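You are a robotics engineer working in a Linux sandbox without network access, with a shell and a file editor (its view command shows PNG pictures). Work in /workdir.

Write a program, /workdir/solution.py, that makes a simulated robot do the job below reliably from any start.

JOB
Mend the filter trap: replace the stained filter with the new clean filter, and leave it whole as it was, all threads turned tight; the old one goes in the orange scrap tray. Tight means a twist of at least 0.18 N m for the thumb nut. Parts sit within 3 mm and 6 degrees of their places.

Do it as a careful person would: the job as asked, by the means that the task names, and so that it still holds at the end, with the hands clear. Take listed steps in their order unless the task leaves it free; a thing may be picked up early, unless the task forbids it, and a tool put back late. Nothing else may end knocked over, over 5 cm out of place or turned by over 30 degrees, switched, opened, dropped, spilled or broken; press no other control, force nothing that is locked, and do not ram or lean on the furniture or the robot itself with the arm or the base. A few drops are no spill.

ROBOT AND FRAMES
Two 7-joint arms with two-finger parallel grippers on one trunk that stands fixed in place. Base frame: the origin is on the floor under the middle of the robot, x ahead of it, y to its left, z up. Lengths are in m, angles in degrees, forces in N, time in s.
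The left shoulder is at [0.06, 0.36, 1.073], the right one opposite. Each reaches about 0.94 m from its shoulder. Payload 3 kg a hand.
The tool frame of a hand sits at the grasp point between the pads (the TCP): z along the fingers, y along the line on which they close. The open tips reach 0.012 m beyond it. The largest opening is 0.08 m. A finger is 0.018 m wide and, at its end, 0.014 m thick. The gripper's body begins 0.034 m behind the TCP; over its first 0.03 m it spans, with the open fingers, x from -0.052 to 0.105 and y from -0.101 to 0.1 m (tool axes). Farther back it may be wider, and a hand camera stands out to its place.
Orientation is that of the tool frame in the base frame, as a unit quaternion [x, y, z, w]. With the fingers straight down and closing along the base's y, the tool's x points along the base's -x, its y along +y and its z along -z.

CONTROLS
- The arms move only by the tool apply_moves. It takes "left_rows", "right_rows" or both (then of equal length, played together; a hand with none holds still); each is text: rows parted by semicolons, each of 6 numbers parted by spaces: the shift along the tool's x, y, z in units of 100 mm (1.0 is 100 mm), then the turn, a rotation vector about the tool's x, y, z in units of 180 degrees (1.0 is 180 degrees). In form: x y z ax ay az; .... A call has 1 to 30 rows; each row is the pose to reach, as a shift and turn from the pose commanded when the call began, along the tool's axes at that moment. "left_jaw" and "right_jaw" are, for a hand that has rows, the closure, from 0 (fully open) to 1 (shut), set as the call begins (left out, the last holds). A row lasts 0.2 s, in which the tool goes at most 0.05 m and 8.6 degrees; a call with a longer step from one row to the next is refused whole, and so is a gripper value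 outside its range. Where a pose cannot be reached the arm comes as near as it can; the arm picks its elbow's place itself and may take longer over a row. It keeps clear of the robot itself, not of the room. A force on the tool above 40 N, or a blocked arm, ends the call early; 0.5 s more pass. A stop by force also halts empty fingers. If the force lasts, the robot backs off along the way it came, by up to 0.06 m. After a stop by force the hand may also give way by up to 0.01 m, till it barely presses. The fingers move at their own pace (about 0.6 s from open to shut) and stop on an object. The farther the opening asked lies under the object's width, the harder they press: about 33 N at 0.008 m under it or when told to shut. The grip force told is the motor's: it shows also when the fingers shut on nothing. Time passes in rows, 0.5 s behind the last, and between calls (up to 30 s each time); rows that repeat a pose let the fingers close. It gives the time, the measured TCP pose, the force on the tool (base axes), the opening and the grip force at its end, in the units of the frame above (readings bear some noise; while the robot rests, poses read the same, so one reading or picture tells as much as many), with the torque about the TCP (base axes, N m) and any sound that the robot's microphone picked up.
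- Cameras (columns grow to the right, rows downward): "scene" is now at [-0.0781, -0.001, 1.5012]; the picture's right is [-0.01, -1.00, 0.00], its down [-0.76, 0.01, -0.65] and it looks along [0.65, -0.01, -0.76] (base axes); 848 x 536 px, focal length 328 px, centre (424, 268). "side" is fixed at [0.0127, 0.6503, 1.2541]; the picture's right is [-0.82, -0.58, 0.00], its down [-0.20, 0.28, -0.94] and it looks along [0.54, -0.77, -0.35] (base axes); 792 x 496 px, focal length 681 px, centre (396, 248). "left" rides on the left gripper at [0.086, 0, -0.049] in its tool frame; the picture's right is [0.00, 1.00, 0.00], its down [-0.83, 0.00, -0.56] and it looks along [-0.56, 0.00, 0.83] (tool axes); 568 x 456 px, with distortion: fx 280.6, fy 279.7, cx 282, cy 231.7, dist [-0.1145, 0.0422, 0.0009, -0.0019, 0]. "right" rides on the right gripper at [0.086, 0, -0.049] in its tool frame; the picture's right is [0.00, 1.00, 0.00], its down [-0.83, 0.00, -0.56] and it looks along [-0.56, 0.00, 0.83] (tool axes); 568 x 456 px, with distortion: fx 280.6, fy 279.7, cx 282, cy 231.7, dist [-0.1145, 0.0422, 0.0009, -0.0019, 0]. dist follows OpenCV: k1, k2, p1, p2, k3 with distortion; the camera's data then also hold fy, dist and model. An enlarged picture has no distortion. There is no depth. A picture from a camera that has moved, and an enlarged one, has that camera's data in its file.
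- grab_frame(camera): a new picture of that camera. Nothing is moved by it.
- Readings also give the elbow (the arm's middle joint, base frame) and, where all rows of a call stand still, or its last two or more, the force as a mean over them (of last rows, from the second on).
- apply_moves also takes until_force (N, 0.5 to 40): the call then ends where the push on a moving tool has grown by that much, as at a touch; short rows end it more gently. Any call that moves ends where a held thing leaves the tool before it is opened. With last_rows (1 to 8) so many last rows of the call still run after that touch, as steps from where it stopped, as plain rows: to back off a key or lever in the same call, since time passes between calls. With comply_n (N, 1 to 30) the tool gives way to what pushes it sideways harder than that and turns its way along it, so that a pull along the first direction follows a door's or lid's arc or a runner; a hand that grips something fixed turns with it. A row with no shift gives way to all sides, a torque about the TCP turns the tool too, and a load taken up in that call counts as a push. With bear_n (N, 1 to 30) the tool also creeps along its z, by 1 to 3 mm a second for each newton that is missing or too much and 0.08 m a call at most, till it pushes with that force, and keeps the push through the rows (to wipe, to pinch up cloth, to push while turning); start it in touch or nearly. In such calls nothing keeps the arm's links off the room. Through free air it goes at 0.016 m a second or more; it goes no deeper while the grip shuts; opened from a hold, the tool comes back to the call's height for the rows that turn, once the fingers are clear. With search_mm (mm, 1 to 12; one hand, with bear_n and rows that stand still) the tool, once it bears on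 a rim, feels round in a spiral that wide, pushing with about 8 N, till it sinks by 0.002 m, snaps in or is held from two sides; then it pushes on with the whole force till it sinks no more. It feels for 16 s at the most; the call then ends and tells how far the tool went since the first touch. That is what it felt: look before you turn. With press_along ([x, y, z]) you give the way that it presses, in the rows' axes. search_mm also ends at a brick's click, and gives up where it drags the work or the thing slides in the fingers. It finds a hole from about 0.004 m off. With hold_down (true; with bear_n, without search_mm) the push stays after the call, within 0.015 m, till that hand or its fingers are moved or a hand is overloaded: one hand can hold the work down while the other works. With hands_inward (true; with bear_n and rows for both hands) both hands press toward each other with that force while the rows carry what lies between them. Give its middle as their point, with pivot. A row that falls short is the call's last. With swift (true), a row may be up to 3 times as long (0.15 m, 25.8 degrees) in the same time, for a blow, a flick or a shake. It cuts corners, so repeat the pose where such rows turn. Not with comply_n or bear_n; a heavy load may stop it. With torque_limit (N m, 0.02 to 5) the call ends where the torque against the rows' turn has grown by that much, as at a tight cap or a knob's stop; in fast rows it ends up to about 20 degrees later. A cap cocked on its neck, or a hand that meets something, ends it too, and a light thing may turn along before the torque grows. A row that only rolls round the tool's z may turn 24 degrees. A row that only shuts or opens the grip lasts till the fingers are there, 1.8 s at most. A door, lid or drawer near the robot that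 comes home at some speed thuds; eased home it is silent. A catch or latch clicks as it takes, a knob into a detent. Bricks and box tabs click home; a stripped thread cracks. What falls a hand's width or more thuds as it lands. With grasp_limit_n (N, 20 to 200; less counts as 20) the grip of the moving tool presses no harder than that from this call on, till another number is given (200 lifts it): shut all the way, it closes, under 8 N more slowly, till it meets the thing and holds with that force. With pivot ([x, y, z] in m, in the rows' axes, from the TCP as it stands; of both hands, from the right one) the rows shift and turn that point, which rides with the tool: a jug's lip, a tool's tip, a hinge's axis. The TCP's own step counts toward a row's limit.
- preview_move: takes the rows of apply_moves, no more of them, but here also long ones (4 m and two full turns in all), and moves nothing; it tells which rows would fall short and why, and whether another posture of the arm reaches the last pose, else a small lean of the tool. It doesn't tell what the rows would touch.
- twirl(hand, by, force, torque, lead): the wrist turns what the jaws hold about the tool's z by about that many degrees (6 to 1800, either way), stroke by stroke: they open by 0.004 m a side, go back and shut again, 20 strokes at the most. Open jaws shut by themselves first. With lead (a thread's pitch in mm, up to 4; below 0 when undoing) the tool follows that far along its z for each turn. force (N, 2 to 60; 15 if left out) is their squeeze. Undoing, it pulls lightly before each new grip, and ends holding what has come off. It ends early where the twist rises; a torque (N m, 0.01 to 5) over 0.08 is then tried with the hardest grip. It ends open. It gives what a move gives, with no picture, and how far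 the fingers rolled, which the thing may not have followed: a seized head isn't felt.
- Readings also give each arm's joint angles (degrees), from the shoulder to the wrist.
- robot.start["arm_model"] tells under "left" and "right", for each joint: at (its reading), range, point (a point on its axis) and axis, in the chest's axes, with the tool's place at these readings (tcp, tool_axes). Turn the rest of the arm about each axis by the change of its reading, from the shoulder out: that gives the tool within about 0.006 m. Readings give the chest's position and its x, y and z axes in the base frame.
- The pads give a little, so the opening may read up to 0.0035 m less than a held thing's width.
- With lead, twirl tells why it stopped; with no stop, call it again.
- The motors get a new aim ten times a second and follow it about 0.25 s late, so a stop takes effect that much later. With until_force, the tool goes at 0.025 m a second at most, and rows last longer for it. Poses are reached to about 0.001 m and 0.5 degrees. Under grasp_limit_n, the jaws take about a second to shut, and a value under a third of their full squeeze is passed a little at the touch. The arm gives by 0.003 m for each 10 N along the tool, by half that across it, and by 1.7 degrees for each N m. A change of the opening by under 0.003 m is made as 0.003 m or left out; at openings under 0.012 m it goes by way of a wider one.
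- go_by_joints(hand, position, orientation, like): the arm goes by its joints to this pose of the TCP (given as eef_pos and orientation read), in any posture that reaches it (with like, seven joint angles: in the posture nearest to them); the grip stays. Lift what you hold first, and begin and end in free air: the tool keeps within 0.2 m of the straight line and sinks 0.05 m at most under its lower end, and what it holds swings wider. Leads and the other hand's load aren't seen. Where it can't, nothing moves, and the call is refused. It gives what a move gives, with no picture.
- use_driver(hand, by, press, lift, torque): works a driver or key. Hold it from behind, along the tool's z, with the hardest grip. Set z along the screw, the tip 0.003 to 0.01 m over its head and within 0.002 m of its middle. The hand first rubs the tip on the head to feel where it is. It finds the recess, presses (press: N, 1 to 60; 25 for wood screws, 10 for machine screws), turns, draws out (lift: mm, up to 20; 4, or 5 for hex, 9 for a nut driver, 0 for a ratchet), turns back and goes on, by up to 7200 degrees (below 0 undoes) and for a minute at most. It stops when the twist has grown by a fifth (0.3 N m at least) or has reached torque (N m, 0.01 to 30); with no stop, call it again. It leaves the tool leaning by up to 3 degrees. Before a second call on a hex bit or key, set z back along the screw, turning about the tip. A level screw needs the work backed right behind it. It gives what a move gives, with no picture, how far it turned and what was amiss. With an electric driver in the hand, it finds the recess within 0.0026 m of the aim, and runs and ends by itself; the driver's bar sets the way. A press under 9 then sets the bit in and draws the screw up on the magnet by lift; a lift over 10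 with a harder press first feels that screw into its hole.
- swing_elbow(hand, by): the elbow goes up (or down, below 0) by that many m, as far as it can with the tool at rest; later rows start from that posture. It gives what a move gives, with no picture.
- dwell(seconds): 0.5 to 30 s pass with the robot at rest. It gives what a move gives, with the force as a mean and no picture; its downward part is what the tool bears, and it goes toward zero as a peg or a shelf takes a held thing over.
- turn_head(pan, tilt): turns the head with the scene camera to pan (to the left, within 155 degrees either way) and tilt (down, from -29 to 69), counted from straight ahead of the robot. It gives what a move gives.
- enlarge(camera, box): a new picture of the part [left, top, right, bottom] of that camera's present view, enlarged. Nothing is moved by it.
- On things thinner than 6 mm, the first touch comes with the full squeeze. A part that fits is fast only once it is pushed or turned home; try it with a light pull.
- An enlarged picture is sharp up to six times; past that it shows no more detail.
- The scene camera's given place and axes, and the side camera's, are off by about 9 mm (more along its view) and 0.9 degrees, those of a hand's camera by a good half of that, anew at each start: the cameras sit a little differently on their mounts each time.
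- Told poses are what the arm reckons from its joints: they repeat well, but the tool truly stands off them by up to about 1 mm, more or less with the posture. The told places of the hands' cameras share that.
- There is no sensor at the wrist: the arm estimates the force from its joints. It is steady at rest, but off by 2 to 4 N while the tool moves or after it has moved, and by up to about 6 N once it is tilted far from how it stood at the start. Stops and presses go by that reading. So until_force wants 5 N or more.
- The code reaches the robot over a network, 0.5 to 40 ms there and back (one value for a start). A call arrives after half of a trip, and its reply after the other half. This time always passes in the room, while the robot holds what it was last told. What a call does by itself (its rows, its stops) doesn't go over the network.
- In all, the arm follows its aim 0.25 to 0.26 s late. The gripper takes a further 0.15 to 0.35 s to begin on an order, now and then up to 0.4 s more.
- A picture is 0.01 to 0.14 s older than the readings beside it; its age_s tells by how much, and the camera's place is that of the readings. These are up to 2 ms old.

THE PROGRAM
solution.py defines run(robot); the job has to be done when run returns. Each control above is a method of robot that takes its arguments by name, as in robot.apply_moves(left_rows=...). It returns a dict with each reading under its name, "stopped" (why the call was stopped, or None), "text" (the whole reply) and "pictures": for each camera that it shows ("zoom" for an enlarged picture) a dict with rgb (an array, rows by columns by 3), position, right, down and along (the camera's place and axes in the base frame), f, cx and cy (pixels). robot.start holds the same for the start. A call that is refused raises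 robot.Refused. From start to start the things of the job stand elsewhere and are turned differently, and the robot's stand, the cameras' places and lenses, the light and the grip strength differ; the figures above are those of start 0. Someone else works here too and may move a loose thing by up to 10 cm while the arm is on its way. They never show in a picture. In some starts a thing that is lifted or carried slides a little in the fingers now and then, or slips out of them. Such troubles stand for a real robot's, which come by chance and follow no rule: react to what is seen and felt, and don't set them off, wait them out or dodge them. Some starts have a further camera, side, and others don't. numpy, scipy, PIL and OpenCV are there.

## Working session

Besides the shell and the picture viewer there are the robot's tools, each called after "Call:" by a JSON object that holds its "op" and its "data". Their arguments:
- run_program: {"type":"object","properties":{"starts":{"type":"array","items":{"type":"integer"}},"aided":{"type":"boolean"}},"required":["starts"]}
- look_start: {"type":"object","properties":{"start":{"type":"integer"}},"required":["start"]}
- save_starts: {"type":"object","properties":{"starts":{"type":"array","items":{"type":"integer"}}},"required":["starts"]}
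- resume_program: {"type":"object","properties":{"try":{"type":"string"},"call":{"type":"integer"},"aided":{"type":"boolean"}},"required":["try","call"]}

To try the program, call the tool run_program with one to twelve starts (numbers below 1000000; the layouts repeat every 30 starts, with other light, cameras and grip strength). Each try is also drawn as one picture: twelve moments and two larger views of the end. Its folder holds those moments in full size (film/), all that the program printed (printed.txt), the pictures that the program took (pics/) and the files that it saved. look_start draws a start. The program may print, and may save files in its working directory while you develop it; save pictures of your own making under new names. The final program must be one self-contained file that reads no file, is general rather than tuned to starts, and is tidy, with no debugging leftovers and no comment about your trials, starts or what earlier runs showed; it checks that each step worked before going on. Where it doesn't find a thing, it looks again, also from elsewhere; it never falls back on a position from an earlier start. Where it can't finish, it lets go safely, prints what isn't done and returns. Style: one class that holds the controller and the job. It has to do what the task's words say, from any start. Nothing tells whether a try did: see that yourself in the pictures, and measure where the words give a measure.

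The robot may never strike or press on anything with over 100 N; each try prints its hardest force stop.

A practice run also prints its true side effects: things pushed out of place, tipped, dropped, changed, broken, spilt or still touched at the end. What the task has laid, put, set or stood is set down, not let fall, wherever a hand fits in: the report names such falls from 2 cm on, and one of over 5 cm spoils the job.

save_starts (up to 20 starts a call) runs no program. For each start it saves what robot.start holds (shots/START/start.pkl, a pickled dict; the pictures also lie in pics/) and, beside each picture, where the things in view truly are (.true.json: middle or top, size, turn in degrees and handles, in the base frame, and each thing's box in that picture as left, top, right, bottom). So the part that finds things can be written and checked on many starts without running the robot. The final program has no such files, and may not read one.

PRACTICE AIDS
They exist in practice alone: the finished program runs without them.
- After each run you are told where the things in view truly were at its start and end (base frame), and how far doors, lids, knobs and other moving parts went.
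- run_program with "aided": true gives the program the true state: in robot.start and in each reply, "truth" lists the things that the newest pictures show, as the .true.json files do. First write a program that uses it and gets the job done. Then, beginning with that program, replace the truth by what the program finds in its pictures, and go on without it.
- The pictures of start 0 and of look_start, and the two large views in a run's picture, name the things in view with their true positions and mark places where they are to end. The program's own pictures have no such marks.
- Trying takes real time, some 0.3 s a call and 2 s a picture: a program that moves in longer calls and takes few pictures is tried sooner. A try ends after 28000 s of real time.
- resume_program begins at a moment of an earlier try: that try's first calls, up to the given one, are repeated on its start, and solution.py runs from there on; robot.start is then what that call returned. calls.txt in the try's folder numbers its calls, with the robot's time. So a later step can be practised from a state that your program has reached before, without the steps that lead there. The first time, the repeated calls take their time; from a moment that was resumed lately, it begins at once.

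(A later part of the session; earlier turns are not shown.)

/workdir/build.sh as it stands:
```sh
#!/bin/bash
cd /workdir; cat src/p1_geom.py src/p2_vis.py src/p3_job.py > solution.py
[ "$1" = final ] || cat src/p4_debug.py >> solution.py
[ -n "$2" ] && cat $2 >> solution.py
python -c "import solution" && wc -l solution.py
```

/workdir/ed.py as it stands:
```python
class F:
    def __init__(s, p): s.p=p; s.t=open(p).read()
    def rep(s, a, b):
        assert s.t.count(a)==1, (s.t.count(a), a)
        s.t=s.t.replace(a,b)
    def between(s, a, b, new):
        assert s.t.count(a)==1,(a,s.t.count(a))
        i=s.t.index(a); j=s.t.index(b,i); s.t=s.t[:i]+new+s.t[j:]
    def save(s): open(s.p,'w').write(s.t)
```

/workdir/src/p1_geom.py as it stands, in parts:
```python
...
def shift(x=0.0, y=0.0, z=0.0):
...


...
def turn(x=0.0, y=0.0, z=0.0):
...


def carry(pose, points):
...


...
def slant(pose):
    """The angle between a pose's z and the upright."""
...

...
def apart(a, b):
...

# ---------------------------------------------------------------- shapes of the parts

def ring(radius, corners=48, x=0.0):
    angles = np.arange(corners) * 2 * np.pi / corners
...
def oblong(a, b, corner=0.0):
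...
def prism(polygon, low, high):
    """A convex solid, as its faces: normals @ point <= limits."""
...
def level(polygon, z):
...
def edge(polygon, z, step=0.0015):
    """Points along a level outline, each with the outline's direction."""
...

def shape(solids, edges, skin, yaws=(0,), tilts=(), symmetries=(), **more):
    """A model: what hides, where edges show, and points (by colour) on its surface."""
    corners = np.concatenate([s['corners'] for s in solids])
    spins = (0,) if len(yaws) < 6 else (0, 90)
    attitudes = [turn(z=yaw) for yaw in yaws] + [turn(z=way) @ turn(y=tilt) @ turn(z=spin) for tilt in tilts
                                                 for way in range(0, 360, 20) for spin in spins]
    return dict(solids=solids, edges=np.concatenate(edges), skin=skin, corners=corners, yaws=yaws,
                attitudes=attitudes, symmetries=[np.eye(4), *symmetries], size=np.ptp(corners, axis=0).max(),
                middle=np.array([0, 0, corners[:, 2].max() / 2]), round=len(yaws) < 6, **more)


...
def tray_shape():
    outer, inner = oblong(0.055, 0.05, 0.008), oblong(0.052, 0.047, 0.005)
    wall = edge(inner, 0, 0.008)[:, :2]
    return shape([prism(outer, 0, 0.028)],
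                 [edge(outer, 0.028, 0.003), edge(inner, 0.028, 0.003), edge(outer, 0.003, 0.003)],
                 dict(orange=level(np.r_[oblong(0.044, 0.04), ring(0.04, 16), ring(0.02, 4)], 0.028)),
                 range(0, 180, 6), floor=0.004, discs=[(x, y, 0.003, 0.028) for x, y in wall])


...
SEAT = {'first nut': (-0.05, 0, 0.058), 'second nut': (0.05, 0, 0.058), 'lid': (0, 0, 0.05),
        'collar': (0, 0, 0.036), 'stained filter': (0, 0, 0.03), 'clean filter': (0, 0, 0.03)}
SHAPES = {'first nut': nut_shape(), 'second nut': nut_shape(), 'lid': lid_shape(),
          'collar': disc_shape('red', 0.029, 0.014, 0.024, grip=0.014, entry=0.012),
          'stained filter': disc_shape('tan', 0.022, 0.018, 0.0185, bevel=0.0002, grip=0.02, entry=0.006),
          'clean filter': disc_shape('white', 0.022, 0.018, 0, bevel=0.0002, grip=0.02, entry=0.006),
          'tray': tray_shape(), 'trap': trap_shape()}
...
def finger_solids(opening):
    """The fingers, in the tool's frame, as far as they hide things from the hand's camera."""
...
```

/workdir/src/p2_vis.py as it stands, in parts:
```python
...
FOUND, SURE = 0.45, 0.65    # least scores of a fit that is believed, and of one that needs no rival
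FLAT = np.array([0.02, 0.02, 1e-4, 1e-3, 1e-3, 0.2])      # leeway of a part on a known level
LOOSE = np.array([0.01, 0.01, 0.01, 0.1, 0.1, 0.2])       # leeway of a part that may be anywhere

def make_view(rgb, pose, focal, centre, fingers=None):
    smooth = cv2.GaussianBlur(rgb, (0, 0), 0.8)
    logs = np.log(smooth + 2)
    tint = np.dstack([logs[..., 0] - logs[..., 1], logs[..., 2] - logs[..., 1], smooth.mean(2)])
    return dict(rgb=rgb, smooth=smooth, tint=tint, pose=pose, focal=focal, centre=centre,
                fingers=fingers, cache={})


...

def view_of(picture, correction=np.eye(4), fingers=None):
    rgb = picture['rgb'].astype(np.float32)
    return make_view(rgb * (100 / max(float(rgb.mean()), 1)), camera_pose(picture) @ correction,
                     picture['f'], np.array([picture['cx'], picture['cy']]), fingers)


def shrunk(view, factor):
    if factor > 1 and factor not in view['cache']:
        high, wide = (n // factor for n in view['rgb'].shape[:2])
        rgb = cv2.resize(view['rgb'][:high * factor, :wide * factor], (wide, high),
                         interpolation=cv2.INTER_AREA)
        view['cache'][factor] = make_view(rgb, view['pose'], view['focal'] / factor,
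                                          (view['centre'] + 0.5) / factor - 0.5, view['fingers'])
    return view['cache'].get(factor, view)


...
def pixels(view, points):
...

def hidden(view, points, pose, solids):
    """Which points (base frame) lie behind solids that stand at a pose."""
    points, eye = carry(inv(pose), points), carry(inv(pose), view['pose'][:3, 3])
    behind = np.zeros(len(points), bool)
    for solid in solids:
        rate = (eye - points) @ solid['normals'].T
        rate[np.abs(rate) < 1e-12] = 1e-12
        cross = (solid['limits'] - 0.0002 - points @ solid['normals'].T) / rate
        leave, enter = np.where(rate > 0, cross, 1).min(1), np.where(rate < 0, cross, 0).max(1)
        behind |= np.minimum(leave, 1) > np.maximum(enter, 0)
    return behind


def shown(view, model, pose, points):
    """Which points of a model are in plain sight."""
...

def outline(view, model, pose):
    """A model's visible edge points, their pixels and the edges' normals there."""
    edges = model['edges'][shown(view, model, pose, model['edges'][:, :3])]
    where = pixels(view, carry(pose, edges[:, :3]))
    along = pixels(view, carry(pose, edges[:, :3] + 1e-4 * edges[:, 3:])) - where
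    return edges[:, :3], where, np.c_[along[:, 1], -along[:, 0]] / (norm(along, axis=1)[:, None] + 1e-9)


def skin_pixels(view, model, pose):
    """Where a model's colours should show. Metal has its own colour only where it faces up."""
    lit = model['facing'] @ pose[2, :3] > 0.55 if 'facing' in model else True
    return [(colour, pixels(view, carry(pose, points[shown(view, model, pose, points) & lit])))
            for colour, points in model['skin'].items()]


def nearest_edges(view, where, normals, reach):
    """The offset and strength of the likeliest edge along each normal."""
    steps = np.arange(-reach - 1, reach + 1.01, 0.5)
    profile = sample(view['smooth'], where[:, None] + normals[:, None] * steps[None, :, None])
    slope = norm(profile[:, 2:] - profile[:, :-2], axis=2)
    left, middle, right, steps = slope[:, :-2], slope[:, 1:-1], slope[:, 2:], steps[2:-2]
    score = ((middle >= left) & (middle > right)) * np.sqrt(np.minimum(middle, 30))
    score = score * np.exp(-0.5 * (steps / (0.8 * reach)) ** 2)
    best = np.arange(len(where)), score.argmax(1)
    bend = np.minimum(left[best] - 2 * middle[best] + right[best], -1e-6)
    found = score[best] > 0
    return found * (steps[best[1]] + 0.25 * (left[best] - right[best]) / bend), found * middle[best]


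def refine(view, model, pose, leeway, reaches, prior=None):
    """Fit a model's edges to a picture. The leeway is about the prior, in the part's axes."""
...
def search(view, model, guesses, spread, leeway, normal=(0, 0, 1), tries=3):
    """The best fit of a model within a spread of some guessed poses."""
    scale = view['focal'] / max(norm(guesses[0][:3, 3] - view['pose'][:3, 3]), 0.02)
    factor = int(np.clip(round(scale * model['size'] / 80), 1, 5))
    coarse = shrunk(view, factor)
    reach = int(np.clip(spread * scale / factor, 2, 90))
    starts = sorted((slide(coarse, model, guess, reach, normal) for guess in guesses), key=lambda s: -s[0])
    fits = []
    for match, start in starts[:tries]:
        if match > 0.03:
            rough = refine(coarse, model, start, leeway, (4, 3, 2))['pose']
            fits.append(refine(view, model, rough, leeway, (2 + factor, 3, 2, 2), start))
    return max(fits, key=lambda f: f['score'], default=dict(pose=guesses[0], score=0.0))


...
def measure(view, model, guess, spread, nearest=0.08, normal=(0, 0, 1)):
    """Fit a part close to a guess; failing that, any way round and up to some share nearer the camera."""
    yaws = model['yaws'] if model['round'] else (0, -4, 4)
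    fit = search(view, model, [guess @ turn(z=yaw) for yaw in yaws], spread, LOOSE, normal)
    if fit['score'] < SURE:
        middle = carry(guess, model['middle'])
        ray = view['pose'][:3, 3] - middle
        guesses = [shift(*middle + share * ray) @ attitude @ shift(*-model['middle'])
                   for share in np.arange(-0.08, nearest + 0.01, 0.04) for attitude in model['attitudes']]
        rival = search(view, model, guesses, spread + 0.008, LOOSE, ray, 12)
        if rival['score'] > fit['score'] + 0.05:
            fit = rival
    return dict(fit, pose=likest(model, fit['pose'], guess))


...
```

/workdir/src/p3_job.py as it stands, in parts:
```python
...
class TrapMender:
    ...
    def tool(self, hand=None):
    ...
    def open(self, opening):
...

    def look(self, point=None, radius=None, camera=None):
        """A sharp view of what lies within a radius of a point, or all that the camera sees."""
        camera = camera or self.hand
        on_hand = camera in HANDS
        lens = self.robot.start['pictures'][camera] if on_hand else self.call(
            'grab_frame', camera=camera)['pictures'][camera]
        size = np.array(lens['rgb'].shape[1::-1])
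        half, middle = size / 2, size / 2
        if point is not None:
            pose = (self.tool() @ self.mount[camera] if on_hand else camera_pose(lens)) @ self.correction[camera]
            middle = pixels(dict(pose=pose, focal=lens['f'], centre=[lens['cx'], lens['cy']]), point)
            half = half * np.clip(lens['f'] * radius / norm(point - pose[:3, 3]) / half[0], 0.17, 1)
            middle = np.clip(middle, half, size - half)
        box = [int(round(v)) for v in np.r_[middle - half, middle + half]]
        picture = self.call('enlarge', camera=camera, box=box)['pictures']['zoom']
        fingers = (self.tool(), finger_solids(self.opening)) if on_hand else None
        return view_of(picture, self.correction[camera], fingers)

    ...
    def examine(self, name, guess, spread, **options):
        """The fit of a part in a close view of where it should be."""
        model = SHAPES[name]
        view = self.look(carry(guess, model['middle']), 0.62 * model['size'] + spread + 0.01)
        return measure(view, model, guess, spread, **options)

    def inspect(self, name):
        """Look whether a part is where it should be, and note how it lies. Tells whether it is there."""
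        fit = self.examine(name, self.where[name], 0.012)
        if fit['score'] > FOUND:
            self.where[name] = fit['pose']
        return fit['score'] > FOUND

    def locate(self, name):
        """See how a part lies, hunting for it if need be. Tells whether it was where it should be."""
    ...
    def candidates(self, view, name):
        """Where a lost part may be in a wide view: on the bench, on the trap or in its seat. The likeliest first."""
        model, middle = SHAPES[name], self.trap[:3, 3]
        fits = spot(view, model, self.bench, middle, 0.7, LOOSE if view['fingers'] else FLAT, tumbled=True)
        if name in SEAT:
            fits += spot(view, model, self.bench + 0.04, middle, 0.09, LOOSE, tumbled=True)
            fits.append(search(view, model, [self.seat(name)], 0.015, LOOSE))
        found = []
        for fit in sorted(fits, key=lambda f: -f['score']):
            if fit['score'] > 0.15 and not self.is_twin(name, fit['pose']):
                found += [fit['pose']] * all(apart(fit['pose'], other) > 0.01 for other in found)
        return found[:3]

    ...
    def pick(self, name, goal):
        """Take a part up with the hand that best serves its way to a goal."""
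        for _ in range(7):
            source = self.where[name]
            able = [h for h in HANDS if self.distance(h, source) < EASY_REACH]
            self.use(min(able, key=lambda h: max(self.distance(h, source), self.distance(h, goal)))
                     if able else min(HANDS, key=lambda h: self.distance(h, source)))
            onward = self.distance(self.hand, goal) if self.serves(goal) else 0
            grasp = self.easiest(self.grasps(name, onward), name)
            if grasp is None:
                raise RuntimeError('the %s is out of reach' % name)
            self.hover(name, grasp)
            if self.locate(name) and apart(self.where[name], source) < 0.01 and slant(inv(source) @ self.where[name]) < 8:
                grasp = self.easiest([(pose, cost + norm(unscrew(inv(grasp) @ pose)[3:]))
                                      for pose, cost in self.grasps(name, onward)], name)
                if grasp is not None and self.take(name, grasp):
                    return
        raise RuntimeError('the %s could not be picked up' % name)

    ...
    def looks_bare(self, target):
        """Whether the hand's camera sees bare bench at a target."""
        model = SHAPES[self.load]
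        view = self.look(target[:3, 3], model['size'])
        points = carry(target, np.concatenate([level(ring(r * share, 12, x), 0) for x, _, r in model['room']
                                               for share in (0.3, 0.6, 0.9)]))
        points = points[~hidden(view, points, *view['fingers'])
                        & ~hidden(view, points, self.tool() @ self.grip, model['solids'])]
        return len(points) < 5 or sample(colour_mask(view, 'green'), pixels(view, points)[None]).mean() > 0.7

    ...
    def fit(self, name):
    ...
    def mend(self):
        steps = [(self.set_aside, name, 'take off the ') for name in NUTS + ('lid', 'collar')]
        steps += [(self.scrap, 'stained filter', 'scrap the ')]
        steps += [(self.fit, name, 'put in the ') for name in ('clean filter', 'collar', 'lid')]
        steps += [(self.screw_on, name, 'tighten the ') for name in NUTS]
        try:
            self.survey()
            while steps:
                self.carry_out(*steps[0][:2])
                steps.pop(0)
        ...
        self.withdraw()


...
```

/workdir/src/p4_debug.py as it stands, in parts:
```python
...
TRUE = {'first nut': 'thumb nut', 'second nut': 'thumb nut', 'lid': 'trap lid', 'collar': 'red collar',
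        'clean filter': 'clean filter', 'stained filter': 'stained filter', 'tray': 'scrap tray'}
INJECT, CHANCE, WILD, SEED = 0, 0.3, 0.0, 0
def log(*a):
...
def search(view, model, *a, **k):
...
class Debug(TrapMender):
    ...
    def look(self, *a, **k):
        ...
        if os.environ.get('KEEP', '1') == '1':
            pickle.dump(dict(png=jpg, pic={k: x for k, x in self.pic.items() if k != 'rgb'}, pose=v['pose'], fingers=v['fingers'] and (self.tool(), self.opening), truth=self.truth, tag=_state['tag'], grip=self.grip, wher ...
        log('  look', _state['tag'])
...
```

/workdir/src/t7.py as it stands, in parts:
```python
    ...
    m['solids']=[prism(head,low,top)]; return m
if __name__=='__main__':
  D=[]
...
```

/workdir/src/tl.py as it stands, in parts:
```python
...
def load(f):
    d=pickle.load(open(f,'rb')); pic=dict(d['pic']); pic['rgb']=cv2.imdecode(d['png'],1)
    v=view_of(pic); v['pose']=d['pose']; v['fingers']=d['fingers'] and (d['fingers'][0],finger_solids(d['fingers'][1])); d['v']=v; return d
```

View /workdir/v/m.png

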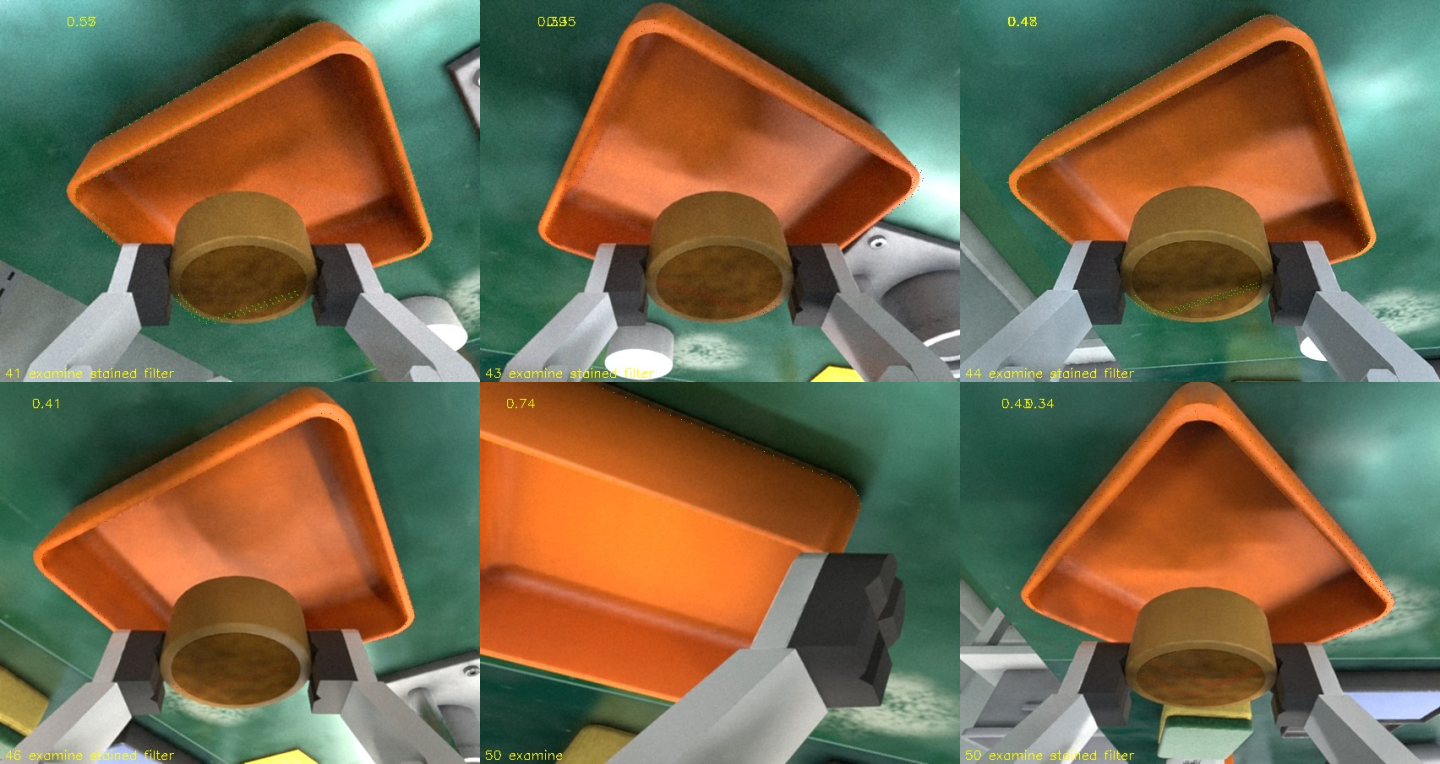

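```bash
cd /workdir && python - <<'EOF'
from ed import F
p=F('src/p2_vis.py')
p.rep("def make_view(rgb, pose, focal, centre, fingers=None):","def make_view(rgb, pose, focal, centre, screens):\n    \"\"\"A picture with its camera's data, and the screens in front of it: (pose, solids).\"\"\"")
p.rep("fingers=fingers, cache={})","screens=screens, cache={})")
p.rep("def view_of(picture, correction=np.eye(4), fingers=None):","def view_of(picture, correction, screens):")
p.rep("picture['cy']]), fingers)","picture['cy']]), screens)")
p.rep("- 0.5, view['fingers'])","- 0.5, view['screens'])")
p.between("def hidden(view, points, pose, solids):","def outline",'''def shown(view, points, screens=()):
    """Which points are in the picture and not behind a screen."""
    where = pixels(view, points)
    sight = (where > 3).all(1) & (where < np.array(view['rgb'].shape[1::-1]) - 4).all(1)
    for pose, solids in (*view['screens'], *screens):
        ends, eye = carry(inv(pose), points), carry(inv(pose), view['pose'][:3, 3])
        for solid in solids:
            rate = (eye - ends) @ solid['normals'].T
            rate[np.abs(rate) < 1e-12] = 1e-12
            cross = (solid['limits'] - 0.0002 - ends @ solid['normals'].T) / rate
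            leave, enter = np.where(rate > 0, cross, 1).min(1), np.where(rate < 0, cross, 0).max(1)
            sight &= np.minimum(leave, 1) <= np.maximum(enter, 0)
    return sight


''')
p.rep("shown(view, model, pose, model['edges'][:, :3])","shown(view, carry(pose, model['edges'][:, :3]), [(pose, model['solids'])])")
p.between("    return [(colour, pixels(view, carry(pose, points[shown(","def nearest_edges",'''    skin = {colour: carry(pose, points) for colour, points in model['skin'].items()}
    return [(colour, pixels(view, points[shown(view, points, [(pose, model['solids'])]) & lit]))
            for colour, points in skin.items()]


''')
p.save()
p=F('src/p3_job.py')
p.rep('''    def look(self, point=None, radius=None, camera=None):
        """A sharp view of what lies within a radius of a point, or all that the camera sees."""''','''    def look(self, point=None, radius=None, camera=None, at_load=False):
        """A sharp view of what lies within a radius of a point, or all that the camera sees."""''')
p.rep('''        fingers = (self.tool(), finger_solids(self.opening)) if on_hand else None
        return view_of(picture, self.correction[camera], fingers)''','''        screens = [(self.tool(), finger_solids(self.opening))] if on_hand else []
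        if self.load and not at_load:
            screens.append((self.tool() @ self.grip, SHAPES[self.load]['solids']))
        return view_of(picture, self.correction[camera], screens)''')
p.rep("0.62 * model['size'] + spread + 0.01)","0.62 * model['size'] + spread + 0.01,\n                         at_load=name == self.load)")
p.rep("LOOSE if view['fingers'] else FLAT","LOOSE if view['screens'] else FLAT")
p.rep('''        points = points[~hidden(view, points, *view['fingers'])
                        & ~hidden(view, points, self.tool() @ self.grip, model['solids'])]
''','''        points = points[shown(view, points)]
''')
p.save()
d=F('src/p4_debug.py')
d.rep("fingers=v['fingers'] and (self.tool(), self.opening)","fingers=v['screens'] and (self.tool(), self.opening), load=self.load")
d.save()
t=F('src/tl.py')
t.rep("v=view_of(pic); v['pose']=d['pose']; v['fingers']=d['fingers'] and (d['fingers'][0],finger_solids(d['fingers'][1]));","v=view_of(pic,np.eye(4),[(d['fingers'][0],finger_solids(d['fingers'][1]))] if d['fingers'] else []); v['pose']=d['pose'];")
t.save()
EOF
cat > src/t10.py <<'EOF'
exec(open('tl.py').read())
import re
cases=[]
for lg in sorted(glob.glob('../runs/016_*/log.txt')):
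    n=None;c=0
    for l in open(lg):
        m=re.match(r'  look (\d+)',l)
        if m: n=int(m.group(1))
        if re.match(r'  SEE \w+ tray',l) and 'ERR' in l and c<6:
            c+=1
            d=load(lg.replace('log.txt','view%03d.pkl'%n))
            if 'stained' in d['tag']: d['v']['screens'].append((d['fingers'][0]@d['grip'],SHAPES['stained filter']['solids']))
            t=[t for t in d['truth'] if t['name']=='scrap tray' and 'centre' in t]
            if not t: continue
            t=t[0]; cases.append((lg[12:19]+'/%d'%n,d,shift(*t['centre'][:2],d['trap'][2,3])@turn(z=t['yaw'])))
print(len(cases), t)
def tray(a=0.055,b=0.05,wall=0.003,top=0.0275,low=0.003,taper=0.0,c=0.008,itop=0.0275):
    outer, inner = oblong(a,b,c), oblong(a-wall,b-wall,c-wall)
    return shape([prism(oblong(a-taper,b-taper,c), 0, min(top,itop))],
                 [edge(outer, top, 0.003), edge(inner, itop, 0.003), edge(oblong(a-taper,b-taper,c), low, 0.003)],
                 dict(orange=level(np.r_[oblong(0.044, 0.04), ring(0.04, 16), ring(0.02, 4)], 0.028)), range(0, 180, 6))
def ev(m,grain=0,verbose=False):
    S=[];E=[]
    for name,d,T in cases:
        v=d['v']; scale=v['focal']/norm(T[:3,3]-v['pose'][:3,3]); v=shrunk(v,int(round(scale*grain)))
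        f=search(v,m,[shift(.006,-.004)@T@turn(z=a) for a in (0,-4,4)],0.025,FLAT)
        S.append(f['score']); E.append(apart(f['pose'],T)*1000)
    if verbose: print(np.array(S)); print(np.array(E))
    return np.mean(S),np.min(S),np.mean(E),np.max(E)
if __name__=='__main__':
    for g in (0,0.0007,0.001,0.0014): print(g,np.array(ev(SHAPES['tray'],g,True)))
    P=dict(a=0.055,b=0.05,wall=0.003,top=0.0275,low=0.003,taper=0.0,c=0.008,itop=0.0275)
    best=ev(tray(**P),0.0004)[0]
    for step in (0.001,0.001,0.0005):
        for k in P:
            for s in (step,-step):
                while True:
                    Q=dict(P); Q[k]=round(Q[k]+s,5); r=ev(tray(**Q),0.0004)
                    if r[0]>best+0.003: best=r[0]; P=Q
                    else: break
        print(P,best)
    for g in (0,0.0007,0.001): print(g,np.array(ev(tray(**P),g,True)))
EOF
cd src && time python t10.py
```

```text
25 {'name': 'scrap tray', 'centre': [0.848, -0.135, 0.774], 'size': [0.11, 0.1, 0.028], 'yaw': 45.0, 'tilt': 0, 'foot_top_z': [0.76, 0.788]}
[0.48 0.66 0.58 0.54 0.7  0.51 0.87 0.61 0.69 0.67 0.45 0.61 0.75 0.46 0.75 0.5  0.59 0.55 0.72 0.67 0.74 0.41 0.77 0.88 0.76]
[3.16 0.65 3.1  2.78 0.75 5.25 0.56 1.14 0.6  0.36 4.51 0.47 0.21 4.78 0.15 0.63 0.32 1.83 0.51 0.23 0.28 2.64 0.61 0.46 0.43]
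0 [0.64 0.41 1.46 5.25]
[0.6  0.9  0.74 0.73 0.78 0.67 0.95 0.9  0.76 0.81 0.82 0.78 0.92 0.52 0.89 0.56 0.9  0.71 0.88 0.82 0.93 0.5  0.79 0.9  0.88]
[3.1  0.89 0.72 0.58 0.85 3.9  0.63 0.84 0.53 0.43 0.4  0.45 0.3  4.65 0.14 0.64 0.34 2.01 0.59 0.3  0.38 2.69 0.82 0.53 0.53]
0.0007 [0.79 0.5  1.09 4.65]
[0.67 0.84 0.73 0.93 0.76 0.82 0.99 0.93 0.7  0.88 0.73 0.78 0.99 0.64 0.99 0.63 0.94 0.63 0.98 0.93 0.96 0.57 0.8  0.83 0.86]
[2.41 1.15 3.23 0.88 1.02 3.87 0.7  0.89 4.34 0.68 1.   0.7  0.54 0.54 0.38 0.66 0.38 1.84 0.62 0.55 0.65 2.95 1.95 0.62 0.84]
0.001 [0.82 0.57 1.33 4.34]
[0.79 0.81 0.89 0.88 0.83 0.97 0.93 0.91 0.92 0.85 0.9  0.78 0.96 0.64 0.97 0.64 0.95 0.65 0.98 0.87 0.85 0.74 0.86 0.78 0.77]
[1.3  1.07 1.27 1.   1.02 1.1  0.67 0.89 0.66 0.61 0.89 0.93 0.62 0.57 0.47 0.69 0.38 1.92 0.57 0.77 0.56 1.5  2.11 0.44 0.41]
0.0014 [0.84 0.64 0.9  2.11]
{'a': 0.055, 'b': 0.05, 'wall': 0.002, 'top': 0.0275, 'low': 0.003, 'taper': 0.0, 'c': 0.009, 'itop': 0.0275} 0.6874281727956233
{'a': 0.055, 'b': 0.05, 'wall': 0.002, 'top': 0.0275, 'low': 0.004, 'taper': 0.0, 'c': 0.009, 'itop': 0.0275} 0.6931918828459344
{'a': 0.055, 'b': 0.05, 'wall': 0.0025, 'top': 0.0275, 'low': 0.003, 'taper': 0.0, 'c': 0.009, 'itop': 0.0275} 0.7586538670924196
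[0.65 0.95 0.83 0.84 0.78 0.58 0.9  0.79 0.88 0.82 0.69 0.74 0.9  0.58 0.89 0.54 0.92 0.55 0.94 0.76 0.89 0.4  0.68 0.57 0.9 ]
[2.63 0.46 0.61 0.45 0.81 3.13 0.53 0.59 0.65 0.33 2.72 0.3  0.1  0.55 0.13 0.56 0.37 1.14 0.69 0.18 0.17 1.26 2.47 0.16 0.54]
0 [0.76 0.4  0.86 3.13]
[0.91 0.97 0.91 0.91 0.86 0.78 1.   0.89 0.85 0.85 0.96 0.83 1.   0.64 1.   0.63 0.97 0.74 0.98 0.94 0.99 0.86 0.82 0.91 0.92]
[0.44 0.62 0.69 0.49 0.69 3.41 0.41 0.62 0.5  0.18 0.3  0.33 0.17 0.52 0.03 0.5  0.35 1.29 0.68 0.19 0.25 0.7  2.44 0.39 0.49]
0.0007 [0.88 0.63 0.67 3.41]
[0.86 0.88 0.99 0.97 0.88 1.   0.99 0.95 0.85 0.87 0.95 0.83 0.99 0.64 0.99 0.65 0.94 0.68 0.98 0.96 0.97 0.65 0.84 0.88 0.87]
[0.59 0.72 0.79 0.58 0.65 0.85 0.42 0.51 0.38 0.13 0.42 0.47 0.24 0.52 0.09 0.5  0.38 1.09 0.66 0.28 0.32 2.11 2.72 0.46 0.69]
0.001 [0.88 0.64 0.66 2.72]
real	0m50.683s
user	0m50.299s
sys	0m0.371s
```

```bash
cd /workdir && python - <<'EOF'
from ed import F
p=F('src/p2_vis.py')
i=p.t.index("FLAT = np.array"); j=p.t.index("\n\n",i); lee=p.t[i:j]; p.t=p.t[:i-1]+p.t[j:]
p.rep("fits.append(refine(view, model, rough, leeway, (2 + factor, 3, 2, 2), start))","fits.append(refine(view if model['exact'] else coarse, model, rough, leeway, (2 + factor, 3, 2, 2), start))")
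p.rep("for yaw in yaws], spread, LOOSE, normal)\n    if fit['score'] < SURE:","for yaw in yaws], spread, model['leeway'], normal)\n    if fit['score'] < SURE and model['leeway'] is LOOSE:")
p.save()
p=F('src/p1_geom.py')
p.rep("# ---------------------------------------------------------------- shapes of the parts\n","# ---------------------------------------------------------------- shapes of the parts\n\n"+lee+"\n\n")
p.rep("symmetries=(), **more):","symmetries=(), leeway=LOOSE, exact=True, **more):")
p.rep("round=len(yaws) < 6, **more)","round=len(yaws) < 6, leeway=leeway,\n                exact=exact, **more)")
p.rep("oblong(0.055, 0.05, 0.008), oblong(0.052, 0.047, 0.005)","oblong(0.055, 0.05, 0.009), oblong(0.0525, 0.0475, 0.0065)")
p.rep("[prism(outer, 0, 0.028)]","[prism(outer, 0, 0.0275)]")
p.rep("[edge(outer, 0.028, 0.003), edge(inner, 0.028, 0.003),","[edge(outer, 0.0275, 0.003), edge(inner, 0.0275, 0.003),")
p.rep("range(0, 180, 6), floor=0.004, discs=","range(0, 180, 6), leeway=FLAT, exact=False, floor=0.004,\n                 discs=")
p.save()
p=F('src/p3_job.py')
p.rep("LOOSE if view['screens'] else FLAT","model['leeway'] if view['screens'] else FLAT")
p.rep("self.where[name], 0.012)","self.where[name], 0.012 if name in SEAT else 0.025)")
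p.rep('''            if self.locate(name) and apart(self.where[name], source) < 0.01 and slant(inv(source) @ self.where[name]) < 8:
''','''            self.locate(name)
            if apart(self.where[name], source) < 0.01 and slant(inv(source) @ self.where[name]) < 8:
''') if 0 else None
p.rep('''            if self.locate(name) and apart(self.where[name], source) < 0.01 and slant(inv(source) @ self.where[name]) < 8:
''','''            if (self.locate(name) and apart(self.where[name], source) < 0.01
                    and slant(inv(source) @ self.where[name]) < 8):
''')
p.save()
EOF
sed -i "s/    for g in (0,0.0007,0.001,0.0014).*/    print(np.array(ev(SHAPES['tray'],0,True))); sys.exit()/" src/t10.py; (cd src; python t10.py | tail -3)
echo "INJECT, CHANCE, WILD, SEED = 4, 0.3, 0.35, 0" > x_inj.py; ./build.sh dev x_inj.py;  awk 'length>120' src/p[123]*.py
```

```text
[0.81 0.84 0.99 0.89 0.83 0.97 0.95 0.89 0.91 0.82 0.95 0.81 0.99 0.65 0.98 0.65 0.92 0.64 0.97 0.87 0.89 0.66 0.81 0.85 0.75]
[0.59 0.62 0.8  0.59 0.61 0.81 0.37 0.4  0.34 0.05 0.41 0.51 0.23 0.55 0.08 0.49 0.36 1.16 0.7  0.21 0.12 2.1  2.72 0.41 0.57]
[0.85 0.64 0.63 2.72]
1516 solution.py
```

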